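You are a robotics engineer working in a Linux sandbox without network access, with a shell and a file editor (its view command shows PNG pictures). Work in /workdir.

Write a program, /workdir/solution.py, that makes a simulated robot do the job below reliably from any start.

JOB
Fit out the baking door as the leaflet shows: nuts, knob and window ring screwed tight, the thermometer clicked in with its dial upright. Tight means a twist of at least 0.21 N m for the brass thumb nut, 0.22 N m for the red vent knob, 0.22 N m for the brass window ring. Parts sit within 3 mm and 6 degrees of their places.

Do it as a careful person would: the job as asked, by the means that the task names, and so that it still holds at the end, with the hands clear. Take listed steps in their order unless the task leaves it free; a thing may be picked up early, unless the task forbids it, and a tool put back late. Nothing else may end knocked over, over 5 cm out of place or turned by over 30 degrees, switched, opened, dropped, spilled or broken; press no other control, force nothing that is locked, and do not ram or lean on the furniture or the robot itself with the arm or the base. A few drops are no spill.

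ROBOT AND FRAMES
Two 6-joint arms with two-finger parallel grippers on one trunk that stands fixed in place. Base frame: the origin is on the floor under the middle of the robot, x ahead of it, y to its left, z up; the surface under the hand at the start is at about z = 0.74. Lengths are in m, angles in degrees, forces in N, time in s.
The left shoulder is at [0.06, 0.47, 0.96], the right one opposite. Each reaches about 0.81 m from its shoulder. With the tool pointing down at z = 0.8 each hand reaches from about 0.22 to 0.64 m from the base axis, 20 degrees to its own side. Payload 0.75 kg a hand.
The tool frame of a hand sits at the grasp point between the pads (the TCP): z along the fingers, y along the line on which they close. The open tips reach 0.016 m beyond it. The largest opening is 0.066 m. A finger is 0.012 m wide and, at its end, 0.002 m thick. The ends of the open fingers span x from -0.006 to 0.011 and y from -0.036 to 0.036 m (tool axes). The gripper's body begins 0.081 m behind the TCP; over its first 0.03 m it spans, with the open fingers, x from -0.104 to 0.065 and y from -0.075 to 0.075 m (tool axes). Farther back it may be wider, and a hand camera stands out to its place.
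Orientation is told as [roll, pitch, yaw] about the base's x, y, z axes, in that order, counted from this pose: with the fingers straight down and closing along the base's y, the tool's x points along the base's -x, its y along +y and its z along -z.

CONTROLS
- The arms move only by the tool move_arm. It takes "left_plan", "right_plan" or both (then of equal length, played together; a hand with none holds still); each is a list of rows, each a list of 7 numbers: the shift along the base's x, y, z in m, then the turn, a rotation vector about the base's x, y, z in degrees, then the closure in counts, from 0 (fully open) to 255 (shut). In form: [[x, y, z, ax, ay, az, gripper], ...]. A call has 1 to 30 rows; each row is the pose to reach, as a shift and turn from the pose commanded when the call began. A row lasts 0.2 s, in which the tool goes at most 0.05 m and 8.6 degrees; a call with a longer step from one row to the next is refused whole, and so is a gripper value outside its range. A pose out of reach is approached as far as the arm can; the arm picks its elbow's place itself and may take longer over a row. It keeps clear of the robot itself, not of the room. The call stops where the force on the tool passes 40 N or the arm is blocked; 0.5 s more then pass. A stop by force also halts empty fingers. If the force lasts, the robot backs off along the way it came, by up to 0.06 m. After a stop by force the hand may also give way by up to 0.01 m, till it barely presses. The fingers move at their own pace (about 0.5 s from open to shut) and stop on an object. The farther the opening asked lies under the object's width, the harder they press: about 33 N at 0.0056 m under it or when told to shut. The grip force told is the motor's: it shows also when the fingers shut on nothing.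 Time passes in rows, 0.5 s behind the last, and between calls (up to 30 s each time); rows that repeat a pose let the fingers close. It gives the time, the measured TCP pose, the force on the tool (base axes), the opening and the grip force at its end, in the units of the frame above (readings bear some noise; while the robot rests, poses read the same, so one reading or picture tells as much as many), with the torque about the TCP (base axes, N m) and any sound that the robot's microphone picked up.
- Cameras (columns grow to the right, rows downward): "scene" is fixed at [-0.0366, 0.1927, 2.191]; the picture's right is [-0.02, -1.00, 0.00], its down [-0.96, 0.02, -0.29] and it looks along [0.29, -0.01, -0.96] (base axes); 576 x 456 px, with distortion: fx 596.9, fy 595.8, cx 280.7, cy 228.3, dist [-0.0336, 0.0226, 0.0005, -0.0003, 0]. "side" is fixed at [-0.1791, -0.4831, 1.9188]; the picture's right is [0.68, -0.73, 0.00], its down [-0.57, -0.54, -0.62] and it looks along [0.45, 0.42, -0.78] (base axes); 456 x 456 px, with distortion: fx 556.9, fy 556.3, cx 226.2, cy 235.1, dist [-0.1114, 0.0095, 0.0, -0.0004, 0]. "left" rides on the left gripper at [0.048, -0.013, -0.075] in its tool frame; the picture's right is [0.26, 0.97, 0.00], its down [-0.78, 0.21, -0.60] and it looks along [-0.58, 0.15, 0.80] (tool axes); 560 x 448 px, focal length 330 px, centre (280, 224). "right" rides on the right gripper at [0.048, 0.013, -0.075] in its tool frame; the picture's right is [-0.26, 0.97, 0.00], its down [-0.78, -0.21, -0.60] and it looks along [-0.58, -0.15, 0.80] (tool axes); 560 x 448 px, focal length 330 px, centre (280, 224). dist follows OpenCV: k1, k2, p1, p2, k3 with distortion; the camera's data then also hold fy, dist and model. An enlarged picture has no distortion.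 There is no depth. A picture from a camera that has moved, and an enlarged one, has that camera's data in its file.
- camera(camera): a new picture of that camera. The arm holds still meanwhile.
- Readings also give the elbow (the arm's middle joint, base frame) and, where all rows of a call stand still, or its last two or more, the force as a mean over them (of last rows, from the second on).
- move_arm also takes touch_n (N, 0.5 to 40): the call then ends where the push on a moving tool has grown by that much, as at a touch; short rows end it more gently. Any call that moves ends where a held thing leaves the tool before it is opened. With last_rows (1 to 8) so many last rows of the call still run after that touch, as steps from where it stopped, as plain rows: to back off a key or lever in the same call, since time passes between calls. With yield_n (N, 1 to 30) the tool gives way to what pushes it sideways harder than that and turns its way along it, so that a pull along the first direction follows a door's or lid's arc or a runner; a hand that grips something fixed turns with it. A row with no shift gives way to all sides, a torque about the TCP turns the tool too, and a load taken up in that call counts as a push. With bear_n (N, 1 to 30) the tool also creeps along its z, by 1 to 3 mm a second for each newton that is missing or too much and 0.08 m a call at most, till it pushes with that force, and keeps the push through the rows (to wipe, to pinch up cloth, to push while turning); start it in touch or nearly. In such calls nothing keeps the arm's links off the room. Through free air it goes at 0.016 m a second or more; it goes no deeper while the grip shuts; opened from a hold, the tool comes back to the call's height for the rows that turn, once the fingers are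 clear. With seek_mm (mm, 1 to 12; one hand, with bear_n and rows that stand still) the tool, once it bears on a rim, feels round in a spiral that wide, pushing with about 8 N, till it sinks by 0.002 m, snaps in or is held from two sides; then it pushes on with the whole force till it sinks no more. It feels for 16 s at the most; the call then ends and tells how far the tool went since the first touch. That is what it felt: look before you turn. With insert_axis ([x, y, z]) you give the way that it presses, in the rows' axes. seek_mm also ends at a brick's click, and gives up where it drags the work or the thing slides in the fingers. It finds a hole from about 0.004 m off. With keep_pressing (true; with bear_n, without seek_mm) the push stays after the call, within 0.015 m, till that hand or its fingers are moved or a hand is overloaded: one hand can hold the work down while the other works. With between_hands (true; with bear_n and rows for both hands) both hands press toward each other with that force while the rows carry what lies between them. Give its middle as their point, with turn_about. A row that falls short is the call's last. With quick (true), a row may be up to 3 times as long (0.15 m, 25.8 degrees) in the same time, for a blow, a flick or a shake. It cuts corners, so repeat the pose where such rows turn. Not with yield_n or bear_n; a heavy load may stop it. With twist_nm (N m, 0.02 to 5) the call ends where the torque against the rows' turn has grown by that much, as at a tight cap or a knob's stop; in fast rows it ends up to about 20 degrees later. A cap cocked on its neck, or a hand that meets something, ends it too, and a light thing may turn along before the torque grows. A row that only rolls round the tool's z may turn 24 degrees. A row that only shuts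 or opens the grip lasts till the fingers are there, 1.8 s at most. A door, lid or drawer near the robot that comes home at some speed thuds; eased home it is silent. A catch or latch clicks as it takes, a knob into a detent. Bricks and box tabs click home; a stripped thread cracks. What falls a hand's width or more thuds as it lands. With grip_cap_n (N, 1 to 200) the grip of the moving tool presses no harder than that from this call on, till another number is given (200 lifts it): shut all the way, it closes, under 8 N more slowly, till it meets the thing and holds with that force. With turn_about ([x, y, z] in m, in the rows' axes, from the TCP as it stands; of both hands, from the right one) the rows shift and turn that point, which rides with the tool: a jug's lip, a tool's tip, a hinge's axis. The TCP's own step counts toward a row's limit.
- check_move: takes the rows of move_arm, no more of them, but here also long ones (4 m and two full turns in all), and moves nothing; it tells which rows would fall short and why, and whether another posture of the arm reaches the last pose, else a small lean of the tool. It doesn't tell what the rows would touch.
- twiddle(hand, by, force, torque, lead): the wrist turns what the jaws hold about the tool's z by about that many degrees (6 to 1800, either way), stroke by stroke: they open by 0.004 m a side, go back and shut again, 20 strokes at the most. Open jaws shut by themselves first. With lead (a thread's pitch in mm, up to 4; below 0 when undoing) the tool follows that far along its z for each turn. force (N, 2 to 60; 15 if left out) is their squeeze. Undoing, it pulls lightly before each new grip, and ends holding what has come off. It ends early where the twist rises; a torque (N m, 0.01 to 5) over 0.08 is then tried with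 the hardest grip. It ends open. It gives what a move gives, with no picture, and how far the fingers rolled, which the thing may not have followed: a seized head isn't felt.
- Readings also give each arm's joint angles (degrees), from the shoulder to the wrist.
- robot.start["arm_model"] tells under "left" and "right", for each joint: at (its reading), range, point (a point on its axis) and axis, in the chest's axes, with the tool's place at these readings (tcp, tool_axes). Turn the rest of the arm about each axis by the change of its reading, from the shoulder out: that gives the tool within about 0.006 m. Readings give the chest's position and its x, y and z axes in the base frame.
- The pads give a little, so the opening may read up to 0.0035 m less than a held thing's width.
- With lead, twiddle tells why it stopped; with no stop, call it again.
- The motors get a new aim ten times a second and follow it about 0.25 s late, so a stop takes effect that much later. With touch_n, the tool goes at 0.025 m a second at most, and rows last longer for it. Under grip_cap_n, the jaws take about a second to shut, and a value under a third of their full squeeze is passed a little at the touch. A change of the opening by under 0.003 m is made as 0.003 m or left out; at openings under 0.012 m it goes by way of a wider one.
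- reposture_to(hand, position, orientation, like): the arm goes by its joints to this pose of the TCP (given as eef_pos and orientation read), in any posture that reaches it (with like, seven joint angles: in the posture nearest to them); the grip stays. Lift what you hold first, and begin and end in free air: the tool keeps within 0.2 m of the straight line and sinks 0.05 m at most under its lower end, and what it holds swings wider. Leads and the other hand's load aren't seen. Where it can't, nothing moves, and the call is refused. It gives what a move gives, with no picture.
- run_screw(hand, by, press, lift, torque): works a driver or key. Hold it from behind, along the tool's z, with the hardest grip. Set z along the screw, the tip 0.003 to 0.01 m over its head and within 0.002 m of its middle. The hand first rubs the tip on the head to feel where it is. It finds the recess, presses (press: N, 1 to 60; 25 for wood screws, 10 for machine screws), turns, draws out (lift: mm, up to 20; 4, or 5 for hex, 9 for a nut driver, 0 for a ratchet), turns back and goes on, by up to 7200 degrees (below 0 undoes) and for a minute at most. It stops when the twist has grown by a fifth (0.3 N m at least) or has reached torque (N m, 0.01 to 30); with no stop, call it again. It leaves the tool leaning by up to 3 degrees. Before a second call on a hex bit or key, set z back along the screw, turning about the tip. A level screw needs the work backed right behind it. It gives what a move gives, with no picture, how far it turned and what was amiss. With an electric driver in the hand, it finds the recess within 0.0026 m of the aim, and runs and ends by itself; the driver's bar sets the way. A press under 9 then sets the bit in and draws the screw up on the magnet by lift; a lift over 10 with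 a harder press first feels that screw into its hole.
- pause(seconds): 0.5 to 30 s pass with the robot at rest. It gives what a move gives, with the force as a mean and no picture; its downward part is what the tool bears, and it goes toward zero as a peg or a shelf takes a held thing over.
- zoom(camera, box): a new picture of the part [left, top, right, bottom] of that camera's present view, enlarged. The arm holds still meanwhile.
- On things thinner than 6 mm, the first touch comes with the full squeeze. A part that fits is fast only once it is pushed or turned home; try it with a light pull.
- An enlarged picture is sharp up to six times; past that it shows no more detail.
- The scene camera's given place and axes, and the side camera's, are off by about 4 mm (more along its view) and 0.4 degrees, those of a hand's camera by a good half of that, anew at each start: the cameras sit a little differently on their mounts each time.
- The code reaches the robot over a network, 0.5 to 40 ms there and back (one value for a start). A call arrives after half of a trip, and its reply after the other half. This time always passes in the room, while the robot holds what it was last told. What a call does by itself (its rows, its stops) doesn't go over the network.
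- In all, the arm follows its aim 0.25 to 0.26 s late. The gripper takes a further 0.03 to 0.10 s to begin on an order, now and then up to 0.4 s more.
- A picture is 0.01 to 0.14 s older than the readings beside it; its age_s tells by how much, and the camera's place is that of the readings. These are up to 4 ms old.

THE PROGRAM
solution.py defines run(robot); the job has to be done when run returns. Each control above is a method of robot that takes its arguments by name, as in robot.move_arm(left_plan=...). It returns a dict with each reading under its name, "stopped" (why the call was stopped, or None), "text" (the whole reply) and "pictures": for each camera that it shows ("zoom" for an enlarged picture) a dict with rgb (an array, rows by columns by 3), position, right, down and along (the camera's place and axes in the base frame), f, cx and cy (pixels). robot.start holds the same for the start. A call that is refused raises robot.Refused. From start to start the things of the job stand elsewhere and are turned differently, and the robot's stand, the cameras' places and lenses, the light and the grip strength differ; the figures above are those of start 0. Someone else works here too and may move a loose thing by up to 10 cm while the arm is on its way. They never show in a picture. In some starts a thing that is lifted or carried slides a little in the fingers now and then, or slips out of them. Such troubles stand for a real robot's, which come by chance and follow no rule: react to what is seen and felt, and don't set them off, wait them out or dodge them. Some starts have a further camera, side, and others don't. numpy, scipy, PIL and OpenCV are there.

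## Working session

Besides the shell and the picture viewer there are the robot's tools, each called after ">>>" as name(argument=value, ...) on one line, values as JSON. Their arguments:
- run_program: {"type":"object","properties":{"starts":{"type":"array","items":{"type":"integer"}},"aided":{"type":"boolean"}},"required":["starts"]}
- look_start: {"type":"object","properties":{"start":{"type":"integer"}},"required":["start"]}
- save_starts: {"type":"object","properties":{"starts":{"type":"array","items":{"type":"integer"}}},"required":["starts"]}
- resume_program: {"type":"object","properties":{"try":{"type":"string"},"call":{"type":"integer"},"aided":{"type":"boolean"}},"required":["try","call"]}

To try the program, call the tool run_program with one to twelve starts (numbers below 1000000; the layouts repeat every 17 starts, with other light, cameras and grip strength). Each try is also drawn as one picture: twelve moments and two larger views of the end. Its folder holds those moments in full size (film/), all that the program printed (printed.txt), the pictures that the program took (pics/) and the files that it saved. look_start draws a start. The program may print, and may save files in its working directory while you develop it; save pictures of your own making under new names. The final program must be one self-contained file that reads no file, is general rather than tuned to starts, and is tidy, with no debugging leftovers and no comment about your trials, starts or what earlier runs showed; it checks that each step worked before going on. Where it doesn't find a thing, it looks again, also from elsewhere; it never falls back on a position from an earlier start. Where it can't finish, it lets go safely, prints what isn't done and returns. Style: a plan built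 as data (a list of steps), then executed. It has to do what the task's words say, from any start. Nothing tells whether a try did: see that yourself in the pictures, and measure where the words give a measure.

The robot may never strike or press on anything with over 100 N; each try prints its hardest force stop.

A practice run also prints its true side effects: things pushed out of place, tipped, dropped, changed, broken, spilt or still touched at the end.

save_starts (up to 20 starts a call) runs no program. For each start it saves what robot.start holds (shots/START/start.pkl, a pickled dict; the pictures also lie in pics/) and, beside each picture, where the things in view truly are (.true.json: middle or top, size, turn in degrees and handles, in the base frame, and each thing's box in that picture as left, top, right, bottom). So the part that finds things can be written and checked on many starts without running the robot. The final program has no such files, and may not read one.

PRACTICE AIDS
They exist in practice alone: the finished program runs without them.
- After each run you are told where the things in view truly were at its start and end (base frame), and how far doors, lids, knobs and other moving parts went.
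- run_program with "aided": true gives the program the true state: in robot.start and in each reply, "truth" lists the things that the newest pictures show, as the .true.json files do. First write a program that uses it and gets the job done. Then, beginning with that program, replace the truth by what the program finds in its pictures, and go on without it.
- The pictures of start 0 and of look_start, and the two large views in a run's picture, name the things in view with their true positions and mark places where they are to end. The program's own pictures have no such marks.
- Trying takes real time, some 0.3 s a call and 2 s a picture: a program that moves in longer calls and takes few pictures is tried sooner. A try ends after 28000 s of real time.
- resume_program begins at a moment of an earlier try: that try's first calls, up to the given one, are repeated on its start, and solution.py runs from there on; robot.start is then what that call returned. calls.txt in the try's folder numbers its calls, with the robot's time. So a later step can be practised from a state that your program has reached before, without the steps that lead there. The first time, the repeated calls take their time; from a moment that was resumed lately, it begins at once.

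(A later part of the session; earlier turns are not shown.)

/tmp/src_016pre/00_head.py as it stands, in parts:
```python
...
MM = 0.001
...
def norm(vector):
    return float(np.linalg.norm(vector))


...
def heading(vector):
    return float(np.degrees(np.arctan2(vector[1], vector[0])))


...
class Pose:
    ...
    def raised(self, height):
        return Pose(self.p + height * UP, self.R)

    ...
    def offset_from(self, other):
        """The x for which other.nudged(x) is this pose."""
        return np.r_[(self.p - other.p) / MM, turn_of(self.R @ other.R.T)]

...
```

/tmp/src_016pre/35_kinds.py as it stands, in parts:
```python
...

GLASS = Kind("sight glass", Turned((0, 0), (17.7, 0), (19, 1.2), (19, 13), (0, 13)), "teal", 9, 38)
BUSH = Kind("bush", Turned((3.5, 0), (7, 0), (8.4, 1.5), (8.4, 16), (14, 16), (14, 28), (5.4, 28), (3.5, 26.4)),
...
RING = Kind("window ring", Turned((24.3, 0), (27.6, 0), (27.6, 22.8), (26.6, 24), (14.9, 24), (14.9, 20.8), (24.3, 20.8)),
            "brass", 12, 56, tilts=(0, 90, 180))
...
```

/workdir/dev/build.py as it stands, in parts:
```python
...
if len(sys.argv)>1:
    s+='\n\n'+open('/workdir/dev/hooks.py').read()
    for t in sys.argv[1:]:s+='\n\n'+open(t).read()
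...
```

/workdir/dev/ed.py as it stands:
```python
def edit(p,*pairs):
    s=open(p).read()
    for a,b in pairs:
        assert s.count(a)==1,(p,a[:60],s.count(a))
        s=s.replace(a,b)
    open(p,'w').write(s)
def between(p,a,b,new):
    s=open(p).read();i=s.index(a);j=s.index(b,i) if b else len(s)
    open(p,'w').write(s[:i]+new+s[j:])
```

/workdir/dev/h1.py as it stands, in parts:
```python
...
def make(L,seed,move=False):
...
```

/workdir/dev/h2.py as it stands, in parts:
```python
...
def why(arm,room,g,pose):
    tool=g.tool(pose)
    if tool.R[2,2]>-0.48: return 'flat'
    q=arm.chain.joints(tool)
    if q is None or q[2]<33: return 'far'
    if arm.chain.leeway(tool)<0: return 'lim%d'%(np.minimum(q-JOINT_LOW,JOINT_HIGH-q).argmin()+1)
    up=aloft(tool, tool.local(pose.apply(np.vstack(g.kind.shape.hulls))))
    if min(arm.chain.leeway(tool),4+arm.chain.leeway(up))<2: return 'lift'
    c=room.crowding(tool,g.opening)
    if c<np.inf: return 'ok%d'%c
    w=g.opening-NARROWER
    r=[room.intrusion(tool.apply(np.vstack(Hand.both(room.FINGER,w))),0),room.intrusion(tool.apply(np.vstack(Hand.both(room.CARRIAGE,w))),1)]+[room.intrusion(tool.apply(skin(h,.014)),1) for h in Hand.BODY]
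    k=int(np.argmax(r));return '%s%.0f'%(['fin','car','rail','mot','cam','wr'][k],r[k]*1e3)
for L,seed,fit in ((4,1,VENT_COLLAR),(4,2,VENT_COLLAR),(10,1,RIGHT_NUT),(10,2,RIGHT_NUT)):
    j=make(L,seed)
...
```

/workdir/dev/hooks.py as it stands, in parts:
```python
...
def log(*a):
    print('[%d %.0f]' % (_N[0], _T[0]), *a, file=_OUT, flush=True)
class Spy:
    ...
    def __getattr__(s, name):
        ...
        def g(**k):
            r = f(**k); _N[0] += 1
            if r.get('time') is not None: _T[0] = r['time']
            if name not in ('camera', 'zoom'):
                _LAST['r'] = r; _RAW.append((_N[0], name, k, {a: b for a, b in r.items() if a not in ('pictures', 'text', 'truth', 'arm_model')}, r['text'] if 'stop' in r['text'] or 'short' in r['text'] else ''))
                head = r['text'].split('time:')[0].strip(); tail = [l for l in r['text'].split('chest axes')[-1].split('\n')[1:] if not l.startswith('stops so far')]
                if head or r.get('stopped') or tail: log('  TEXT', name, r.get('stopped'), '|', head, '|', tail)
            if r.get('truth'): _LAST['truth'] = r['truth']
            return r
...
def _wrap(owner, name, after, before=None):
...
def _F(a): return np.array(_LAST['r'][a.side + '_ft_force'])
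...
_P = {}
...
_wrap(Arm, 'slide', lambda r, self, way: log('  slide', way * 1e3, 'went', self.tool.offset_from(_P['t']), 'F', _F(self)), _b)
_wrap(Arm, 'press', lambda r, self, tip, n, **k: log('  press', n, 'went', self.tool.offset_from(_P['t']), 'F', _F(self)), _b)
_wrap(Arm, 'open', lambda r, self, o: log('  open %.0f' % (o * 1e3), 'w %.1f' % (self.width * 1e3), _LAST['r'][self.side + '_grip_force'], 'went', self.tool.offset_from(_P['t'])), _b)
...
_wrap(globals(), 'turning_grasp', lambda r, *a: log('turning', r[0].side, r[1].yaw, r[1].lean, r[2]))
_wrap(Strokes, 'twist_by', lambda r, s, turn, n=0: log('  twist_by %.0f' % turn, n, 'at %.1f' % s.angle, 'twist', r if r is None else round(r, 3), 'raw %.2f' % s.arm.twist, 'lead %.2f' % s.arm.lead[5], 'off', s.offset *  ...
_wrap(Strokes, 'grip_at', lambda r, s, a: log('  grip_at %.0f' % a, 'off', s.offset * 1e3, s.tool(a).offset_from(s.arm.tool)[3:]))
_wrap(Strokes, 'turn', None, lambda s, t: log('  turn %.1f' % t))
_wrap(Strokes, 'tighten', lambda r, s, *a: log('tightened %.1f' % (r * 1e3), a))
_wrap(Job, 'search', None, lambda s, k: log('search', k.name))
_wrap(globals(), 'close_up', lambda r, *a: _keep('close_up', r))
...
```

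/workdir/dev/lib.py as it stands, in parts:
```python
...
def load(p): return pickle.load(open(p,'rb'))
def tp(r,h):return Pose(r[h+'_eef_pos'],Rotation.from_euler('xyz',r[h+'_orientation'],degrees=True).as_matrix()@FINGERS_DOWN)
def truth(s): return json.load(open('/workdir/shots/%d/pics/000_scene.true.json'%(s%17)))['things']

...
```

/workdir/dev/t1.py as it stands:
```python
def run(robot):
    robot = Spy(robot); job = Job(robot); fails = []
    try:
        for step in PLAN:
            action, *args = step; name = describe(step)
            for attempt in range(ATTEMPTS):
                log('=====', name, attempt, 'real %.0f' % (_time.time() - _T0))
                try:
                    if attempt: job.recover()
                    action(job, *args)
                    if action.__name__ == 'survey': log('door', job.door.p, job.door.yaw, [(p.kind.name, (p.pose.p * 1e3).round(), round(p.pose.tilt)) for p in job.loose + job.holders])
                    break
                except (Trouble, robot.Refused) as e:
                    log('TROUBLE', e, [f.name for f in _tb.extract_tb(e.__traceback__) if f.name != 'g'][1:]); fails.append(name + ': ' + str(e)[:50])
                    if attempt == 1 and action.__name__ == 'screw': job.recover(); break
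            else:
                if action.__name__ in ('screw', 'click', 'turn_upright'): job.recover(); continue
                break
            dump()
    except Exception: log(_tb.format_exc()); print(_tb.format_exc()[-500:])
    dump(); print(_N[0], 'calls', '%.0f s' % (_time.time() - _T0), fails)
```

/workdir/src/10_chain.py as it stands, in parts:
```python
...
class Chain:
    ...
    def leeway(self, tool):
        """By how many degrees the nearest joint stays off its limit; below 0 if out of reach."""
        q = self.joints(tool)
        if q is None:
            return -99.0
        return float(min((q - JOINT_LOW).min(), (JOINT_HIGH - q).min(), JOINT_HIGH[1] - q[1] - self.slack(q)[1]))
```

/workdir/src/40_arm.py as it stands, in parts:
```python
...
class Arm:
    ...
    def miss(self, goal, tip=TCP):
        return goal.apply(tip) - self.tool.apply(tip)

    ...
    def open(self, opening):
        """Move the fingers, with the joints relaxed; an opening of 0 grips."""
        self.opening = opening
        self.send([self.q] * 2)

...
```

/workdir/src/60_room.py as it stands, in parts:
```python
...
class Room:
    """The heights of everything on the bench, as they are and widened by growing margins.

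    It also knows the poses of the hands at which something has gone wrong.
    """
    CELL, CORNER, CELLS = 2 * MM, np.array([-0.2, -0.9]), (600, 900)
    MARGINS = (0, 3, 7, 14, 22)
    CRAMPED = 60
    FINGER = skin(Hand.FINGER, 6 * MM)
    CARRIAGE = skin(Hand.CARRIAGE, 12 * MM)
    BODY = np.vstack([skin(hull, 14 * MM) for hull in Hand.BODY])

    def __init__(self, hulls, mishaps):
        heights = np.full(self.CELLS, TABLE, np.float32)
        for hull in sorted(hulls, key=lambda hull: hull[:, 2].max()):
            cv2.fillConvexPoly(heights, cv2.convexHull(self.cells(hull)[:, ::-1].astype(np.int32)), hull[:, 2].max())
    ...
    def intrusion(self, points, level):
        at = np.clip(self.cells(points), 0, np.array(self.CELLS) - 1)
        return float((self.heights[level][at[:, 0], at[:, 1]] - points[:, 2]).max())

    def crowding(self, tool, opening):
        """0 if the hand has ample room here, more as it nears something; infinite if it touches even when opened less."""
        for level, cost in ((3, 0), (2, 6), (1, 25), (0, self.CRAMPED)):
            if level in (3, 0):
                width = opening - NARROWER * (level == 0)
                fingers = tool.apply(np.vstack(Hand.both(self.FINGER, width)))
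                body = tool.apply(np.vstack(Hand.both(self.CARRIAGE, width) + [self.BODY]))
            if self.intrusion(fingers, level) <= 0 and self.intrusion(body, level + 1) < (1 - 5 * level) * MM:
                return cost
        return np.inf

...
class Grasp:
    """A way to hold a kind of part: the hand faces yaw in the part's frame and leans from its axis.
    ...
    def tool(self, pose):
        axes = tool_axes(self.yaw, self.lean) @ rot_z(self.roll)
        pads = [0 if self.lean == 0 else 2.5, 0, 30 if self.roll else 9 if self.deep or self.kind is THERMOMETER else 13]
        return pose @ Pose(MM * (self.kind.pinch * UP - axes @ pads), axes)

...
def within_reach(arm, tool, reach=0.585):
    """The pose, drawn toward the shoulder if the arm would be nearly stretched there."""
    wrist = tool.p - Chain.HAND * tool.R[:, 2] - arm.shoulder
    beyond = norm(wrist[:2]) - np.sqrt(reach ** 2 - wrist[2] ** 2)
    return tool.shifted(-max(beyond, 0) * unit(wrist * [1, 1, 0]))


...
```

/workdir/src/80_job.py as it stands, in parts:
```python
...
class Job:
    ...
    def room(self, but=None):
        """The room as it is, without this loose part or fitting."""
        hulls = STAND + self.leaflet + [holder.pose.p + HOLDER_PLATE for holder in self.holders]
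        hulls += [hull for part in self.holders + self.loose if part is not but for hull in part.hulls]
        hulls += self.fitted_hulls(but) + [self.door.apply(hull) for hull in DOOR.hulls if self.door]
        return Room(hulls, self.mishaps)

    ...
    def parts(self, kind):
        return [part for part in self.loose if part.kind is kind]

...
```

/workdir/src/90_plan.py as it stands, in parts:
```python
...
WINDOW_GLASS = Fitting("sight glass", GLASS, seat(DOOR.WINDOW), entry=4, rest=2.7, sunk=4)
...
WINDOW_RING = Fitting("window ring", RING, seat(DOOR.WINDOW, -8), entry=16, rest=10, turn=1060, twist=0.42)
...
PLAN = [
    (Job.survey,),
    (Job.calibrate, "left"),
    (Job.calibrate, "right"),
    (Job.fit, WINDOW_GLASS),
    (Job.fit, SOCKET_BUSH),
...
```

```bash
cd /workdir; export OMP_NUM_THREADS=1; python3 - <<'E'
exec(open('dev/ed.py').read())
t=open('dev/t1.py').read()
if 'def run' in t: open('dev/hooks.py','a').write(t)
edit('dev/hooks.py',
("lambda r, self, tip, n, **k: log('  press', n, 'went', self.tool.offset_from(_P['t']), 'F', _F(self)), _b)","lambda r, self, goal, tip, n, **k: log('  press', n, 'went', self.tool.offset_from(_P['t']), 'miss', self.miss(goal, tip) * 1e3, 'F', _F(self)), _b)"),
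("n, 'at %.1f' % s.angle,","n, 'at %.1f' % s.angle, 'sum %.0f' % s.turned,"),
("log('tightened %.1f' % (r * 1e3), a)","log('tightened %.0f' % s.turned, a)"),
("""            r = f(**k); _N[0] += 1
""","""            if _time.time() - _T0 > CAP: raise TimeoutError('cap')
            r = f(**k); _N[0] += 1
"""),
("    except Exception: log(","    except TimeoutError: fails.append('CAP in ' + name)\n    except Exception: log("),
("        for step in PLAN:\n            action, *args = step; name","        for step in plan_for(robot):\n            action, *args = step; name"),
("_wrap(Job, 'search',","_wrap(Job, 'look_again', None, lambda s, p: log('look_again', p.kind.name, p.pose.p * 1e3, round(p.pose.tilt)))\n_wrap(Job, 'survey', lambda r, job: log('survey', job.door.p, job.door.yaw, [(p.kind.name, (p.pose.p * 1e3).round(), round(p.pose.tilt)) for p in job.loose + job.holders]))\n_wrap(Job, 'search',"),
("                    if action.__name__ == 'survey': log('door', job.door.p, job.door.yaw, [(p.kind.name, (p.pose.p * 1e3).round(), round(p.pose.tilt)) for p in job.loose + job.holders])\n",""),
)
import json
bars=[[t['centre'][:2] for t in json.load(open('shots/%d/pics/000_scene.true.json'%L))['things'] if 'bar' in t['name']][0] for L in range(17)]
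open('dev/t1.py','w').write('CAP = 12500\ndef plan_for(robot): return PLAN\n')
open('dev/t2.py','w').write('''CAP = 4300
BARS = %r
def plan_for(robot):
    bar = [t['centre'][:2] for t in robot.start['truth'] if 'bar' in t['name']][0]
    L = int(np.linalg.norm(np.array(BARS) - bar, axis=1).argmin()); log('layout', L)
    A, B, C = PLAN[21:25], PLAN[4:5] + PLAN[8:12], PLAN[12:20]
    return PLAN[:3] + (A + B if L in (4, 10, 2, 11) else B + A if L in (0, 6, 12, 14) else C + A) + PLAN[-1:]
'''%bars)
s=open('dev/h2.py').read()
s=s[:s.index('for L,seed,fit in')]
s=s.replace("""    if min(arm.chain.leeway(tool),4+arm.chain.leeway(up))<2: return 'lift'""","""    dr=within_reach(arm,up)
    if arm.chain.leeway(dr)<-2 or norm(dr.p-up.p)>.025: return 'lift'""")
open('dev/h2.py','w').write(s+'''
def table(j,room,kind,pose,deep=False,step=15):
    for arm in j.arms:
        h=heading(pose.p-arm.shoulder)
        for lean in (16,24,32,36,40,44,48,56,-32,-40,-48):
            ys=[15*round(h/15)+d*step+(180 if lean<0 else 0) for d in range(-5,6)]
            w=[why(arm,room,Grasp(kind,y-pose.yaw,lean,deep=deep),pose) for y in ys]
            if set(w)!={'far'}: print('  ',arm.side,lean,' '.join('%6s'%x for x in w))
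if __name__=='__main__':
  for seed in (1,2):
    j=make(11,seed);part=j.parts(GLASS)[0];print('glass',j.door.p,[a.chain.offsets for a in j.arms]);table(j,j.room(part),GLASS,j.door@WINDOW_GLASS.seat)
    print('ring');table(j,j.room(part),RING,(j.door@WINDOW_RING.seat).raised(.005),True,10)
''')
E
python3 dev/h2.py
```

```text
glass [0.5  0.09 0.74] [array([-0.37, -1.01,  0.15, -2.31,  0.55,  6.3 ]), array([-1.08,  1.07, -2.16, -3.13, -4.72,  0.64])]
   left 32    far    far    far   fin1   fin1   fin1   fin1   cam8    far    far    far
   left 36    far    far    far   fin1   fin1   fin1   fin1  cam14   fin1    far    far
   left 40    far    far    far   fin1   fin1   fin1   car5  cam20  cam20    far    far
   left 44    far    far    far   fin1   fin1   fin1  car18  rail7  cam27    far    far
   left 48    far    far   fin2   fin2   fin2   fin2  car23  cam24  cam33    far    far
   left 56    far    far   fin2   fin2   fin2   lim5  car33  cam37  cam47    far    far
   left -32    far    far    far   fin0   fin0   lim6   fin0   fin0    far    far    far
   left -40    far    far    far   fin0  mot21   lim6  car15  rail4   mot4    far    far
   left -48    far    far   fin1   fin1  mot44   lift  fin26  car19  mot17    far    far
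   right 36    far    far    far    far    far   fin1    far    far    far    far    far
   right 40    far    far    far    far   fin1  car13   fin1    far    far    far    far
   right 44    far    far    far  cam27  rail7  car18   fin1   lim3    far    far    far
   right 48    far    far    far  cam33 rail13  car23   fin2   fin2    far    far    far
   right 56    far    far    far  cam47  car27   lim5   ok25   fin2    far    far    far
   right -40    far    far    far    far  rail4   lim6   fin0    far    far    far    far
   right -48    far    far    far  mot17  car19   lim6   ok25   fin1    far    far    far
ring
   left 32    far    far    far   ok25   ok25  car15   ok60   ok25   cam1    far    far
   left 36    far    far    ok6   ok25   ok25  car19   car3   ok60  cam17  cam24    far
   left 40    far    ok6    ok6   ok25   ok25  car24  car16  rail4  cam23  cam31    far
   left 44    far    ok6    ok6   ok25   ok25  car28  car20  car13  cam29  cam38  cam38
   left 48    far    ok6    ok6   ok25   ok25  car32  car25  car18  cam36  cam36  cam45
   left 56    far    ok6   ok25   ok25   ok25   lim5   lim5  car30  cam39  cam49  cam59
   left -32    far    far    ok6   ok25   ok25   lim6   ok60   ok25   ok25   mot2    far
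   left -40    far    ok6    ok6  mot16  mot16   lim6  car18  car10  rail7  mot15   lim2
   left -48    far   mot2   mot2  mot47  mot47   lift  car35  car21 rail20  mot20 rail20
   right 36    far    far    far    far    far   car3    far    far    far    far    far
   right 40    far    far    far  cam23  rail4   car8  car24   ok60    far    far    far
   right 44    far    far   lim2  cam29 rail10  car20  car28   ok60    far    far    far
   right 48    far    far  cam36  cam36  car12  car25  car32   ok60   ok25    far    far
   right 56    far   lim2  cam49  cam49  car30  car35  car41   ok60   ok25    far    far
   right -40    far    far    far  rail7  rail7   lim6  car26   ok60    far    far    far
   right -48    far    far  mot20 rail20  car21   lim6  car35   ok60   ok60    far    far
glass [0.49 0.09 0.74] [array([-1.47, -0.03, -1.29,  1.28,  2.13, -6.08]), array([0.05, 1.  , 2.16, 2.16, 4.58, 4.74])]
   left 32    far    far    far   fin1   ok25   fin1   fin1   cam8    far    far    far
   left 36    far    far    far   fin1   ok25   ok60   fin1  cam14  cam21    far    far
   left 40    far    far    far   fin1   ok25   fin1   car5  cam20  cam28    far    far
   left 44    far    far   fin1   ok25   ok25   fin1  car18  cam27  cam27    far    far
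   left 48    far    far   fin2   ok25   ok25   fin2  car23  cam24  cam33    far    far
   left 56    far    far   fin2   ok25   ok25   lim5  car33  cam37  cam47    far    far
   left -32    far    far    far   fin0   ok25   lim6   lim6   ok25    far    far    far
   left -40    far    far    far   ok25  mot21   fin0  car15  rail4  mot12    far    far
   left -48    far    far   fin1   fin1  mot44   lim5  car26  car19  mot17    far    far
   right 36    far    far    far    far   fin1   ok60    far    far    far    far    far
   right 40    far    far    far    far   fin1  car13   ok25    far    far    far    far
   right 44    far    far    far  cam27  rail7  car18   ok25   ok25    far    far    far
   right 48    far    far    far  cam33  car16  car23   ok25   ok25    far    far    far
   right 56    far    far    far  cam47  car27   lim5   ok25   ok25    far    far    far
   right -40    far    far    far    far  rail4   lim6   ok25    far    far    far    far
   right -48    far    far    far  mot17  car19   lim6   ok25   ok25    far    far    far
ring
   left 32    far    far    ok6   ok25   ok25  car15   ok60   ok25  cam11    far    far
   left 36    far    far    ok6   ok25   ok60  car19   car3   ok60  cam17  cam24    far
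   left 40    far    ok6    ok6   ok25   ok25  car24  car16  rail4  cam23  cam31    far
   left 44    far    ok6    ok6   ok25   ok60  car28  car20  car13  cam29  cam38  cam38
   left 48    far    ok6    ok6   ok25   ok25  car32  car25  car18  cam36  cam36  cam45
   left 56    far   ok25   ok25   ok25   ok60   lim5   lim5  car30  cam49  cam59  cam59
   left -32    far    far    ok6   ok25   ok60   lim6   lim6   ok25   ok25   mot2    far
   left -40    far    ok6    ok6  mot24  mot16  car26   lim6  car10  rail7  rail7    far
   left -48    far   mot2   mot2  mot47  mot47   lim5  car35  car21 rail20  mot20 rail20
   right 36    far    far    far    far   ok60   car3    far    far    far    far    far
   right 40    far    far    far  cam23  rail4   car8  car24   ok60    far    far    far
   right 44    far    far  cam38  cam29 rail10  car20  car28   ok60    far    far    far
   right 48    far    far  cam36  cam36  car18  car25  car32   ok60   ok25    far    far
   right 56    far   lim2  cam59  cam49   lim5   lim5  car41   ok60   ok25    far    far
   right -40    far    far    far  rail7   lift   lim6  car26   ok60    far    far    far
   right -48    far    far  mot20 rail20  car21   lim6  car35   ok60   ok25    far    far
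```

```bash
cd /workdir; export OMP_NUM_THREADS=1; python3 - <<'E'
exec(open('dev/ed.py').read())
edit('src/60_room.py',("CRAMPED = 60","CRAMPED = 80"),
("if self.intrusion(fingers, level) <= 0 and","if self.intrusion(fingers, level) <= 1.5 * MM * (level == 0) and"))
edit('src/35_kinds.py',('"teal", 9, 38)','"teal", 10, 38)'))
edit('dev/t2.py',("    return PLAN[:3] + (A + B if L in (4, 10, 2, 11) else B + A if L in (0, 6, 12, 14) else C + A) + PLAN[-1:]",
"    D = PLAN[3:7]\n    return PLAN[:3] + (A + B if L in (4, 10, 2, 13) else B + A if L in (0, 6, 14) else D + B[1:] if L in (11, 15) else C + A) + PLAN[-1:]"))
E
python3 dev/h1.py "[11]" "[1,3]" v & python3 dev/h1.py "[0,15]" "[1]" v; wait; python3 dev/build.py dev/t2.py; timeout 200 python3 dev/fake.py 0 | tail -5; tail -12 /tmp/dev.txt | cut -c1-250
```

```text
0 1 40s sight glass:10l 225/16; bush:37r 165/8>; bush:0l 30/0; window ring:24l 195/24; turn window ring:l lean 0 span 300 q3 64; thermometer:87l 270/90>; thermometer:39l 270/44; turn thermometer:l lean 0 span 300 q3 88; left spacer:6l 75/0; right spacer:11l 210/8; handle bar:3l 180/0; left thumb nut:0l 300/0; turn left thumb nut:l lean 0 span 300 q3 110; right thumb nut:7l 90/8; turn right thumb nut:l lean 0 span 300 q3 83; vent disc:18l 330/16; collar:43r 15/40; vent knob:37r 330/40; turn vent knob:l lean 0 span 300 q3 114
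11 1 48s sight glass:68r 165/0>; sight glass:38l 75/32; bush:68r 210/32>; bush:12l 120/16; window ring:80r 120/0>; window ring:48l 75/44; turn window ring:l lean 42 span 25 q3 45; thermometer:9l 0/16; turn thermometer:l lean 18 span 105 q3 50; left spacer:6l 165/0; right spacer:21l 45/16; handle bar:11l 0/16; left thumb nut:0l 120/0; turn left thumb nut:l lean 0 span 300 q3 70; right thumb nut:17l 225/16; turn right thumb nut:l lean 24 span 95 q3 48; vent disc:21r 45/24; collar:26r 75/24; vent knob:18r 30/24; turn vent knob:l lean 0 span 300 q3 75
15 1 36s sight glass:31r 165/24; bush:40r 180/0>; bush:10l 60/16; window ring:38r 45/32; turn window ring:r lean 42 span 30 q3 46; thermometer:72l 270/90>; thermometer:39l 270/44; turn thermometer:l lean 18 span 105 q3 57; left spacer:6l 345/0; right spacer:20l 105/16; handle bar:7l 0/8; left thumb nut:0l 45/0; turn left thumb nut:l lean 0 span 300 q3 73; right thumb nut:14l 150/24; turn right thumb nut:r lean 12 span 110 q3 57; vent disc:11r 315/16; collar:12r 240/8; vent knob:12r 270/16; turn vent knob:l lean 0 span 300 q3 74
11 3 42s sight glass:66r 180/0>; sight glass:35l 75/32; bush:69r 225/36>; bush:11l 90/16; window ring:76r 120/0>; window ring:44l 30/40; turn window ring:l lean 42 span 30 q3 42; thermometer:9l 0/16; turn thermometer:l lean 18 span 110 q3 51; left spacer:6l 180/0; right spacer:18l 135/16; handle bar:10l 0/8; left thumb nut:0l 120/0; turn left thumb nut:l lean 0 span 300 q3 72; right thumb nut:14l 345/16; turn right thumb nut:l lean 24 span 105 q3 49; vent disc:27r 60/24; collar:28r 255/24; vent knob:19r 30/24; turn vent knob:l lean 0 span 300 q3 77
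2121 lines
left 30;left 1;right 25;left 20;left 14;left 18;left 30;left 6;left 23;left 8;left 26;left 30;left 5;left 20;left 25;left 21;left 30;left 15;left 3;right 2;right 3;left 30;left 1;right 3;left 20;left 14;left 18;left 30;left 6;left 23;left 8;left 26;left 30;left 5;left 20;left 25;left 21;left 30;left 15;left 3;right 2;right 3;left 30;left 1;right 3;left 20;left 14;left 18;left 30;left 6;left 23;left 8;left 26;left 30;left 5;left 20;left 25;left 21;left 30;left 15;left 3;right 2;right 3;left 30;left 1;right 3;left 20;left 14;left 18;left 30;left 6;left 23;left 8;left 26;left 30;left 5;left 20;left 25;left 21;left 30;left 15;left 3;right 2;right 3;left 30;left 1;right 3;left 20;left 14;left 18;left 30;left 6;left 23;left 8;left 26;left 30;left 5;left 20;left 25;left 21;left 30;left 15;left 3;right 2;right 3;left 30;left 1;right 3;left 20;left 14;left 18;left 30;left 6;left 23;left 8;left 26;left 30;left 5;left 20;left 25;left 21;left 30;242 calls 99 s ['calibrate left: the left camera could not make out the door', 'calibrate left: the left camera could not make out the door', 'calibrate left: the left camera could not make out the door', 'calibrate left: the left camera could not make out the door', 'calibrate left: the left camera could not make out the door', 'calibrate left: the left camera could not make out the door']
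[228 0] door left False [  23.93 -168.84  105.72   -4.93   19.42  110.17]
[230 0]   swing l 1 q [ -54.    4.  102.   -3.   67. -149.] miss [  0.92   1.47 -12.71   1.87   1.19  -0.11]
[231 0] door left False [ 42.96 -16.97  72.89   6.72  -3.64 -96.06]
[234 0]   swing l 1 q [-42.   4. 103.   3.  67. 142.] miss [ -1.54  -0.77 -12.63   1.36   1.75   0.12]
[235 0] door left False [ -29.67  -85.44   72.98    9.81   -1.37 -174.57]
[237 0]   swing l 1 q [-18. -27. 150. -20.  35.  42.] miss [-1.64 -0.4  -5.03  0.45  1.5  -0.19]
[238 0] door left False [  43.61 -221.62  129.07   10.64   25.35   45.49]
[239 0]   swing l 1 q [-77.  -5. 116.  15.  70. -61.] miss [ 0.38  0.86 -8.07  1.81  0.53  0.1 ]
[240 0] door left False [150.97 -43.71  81.19  -5.59  12.89  20.63]
[241 0]   swing l 1 q [-30. -10. 120. -15.  70.  58.] miss [-0.82 -0.1  -6.68  0.96  1.45 -0.11]
[242 0] door left False [  42.12 -151.05   77.02   15.89    2.88   82.17]
[242 0] TROUBLE the left camera could not make out the door ['calibrate', 'calibrate']
```

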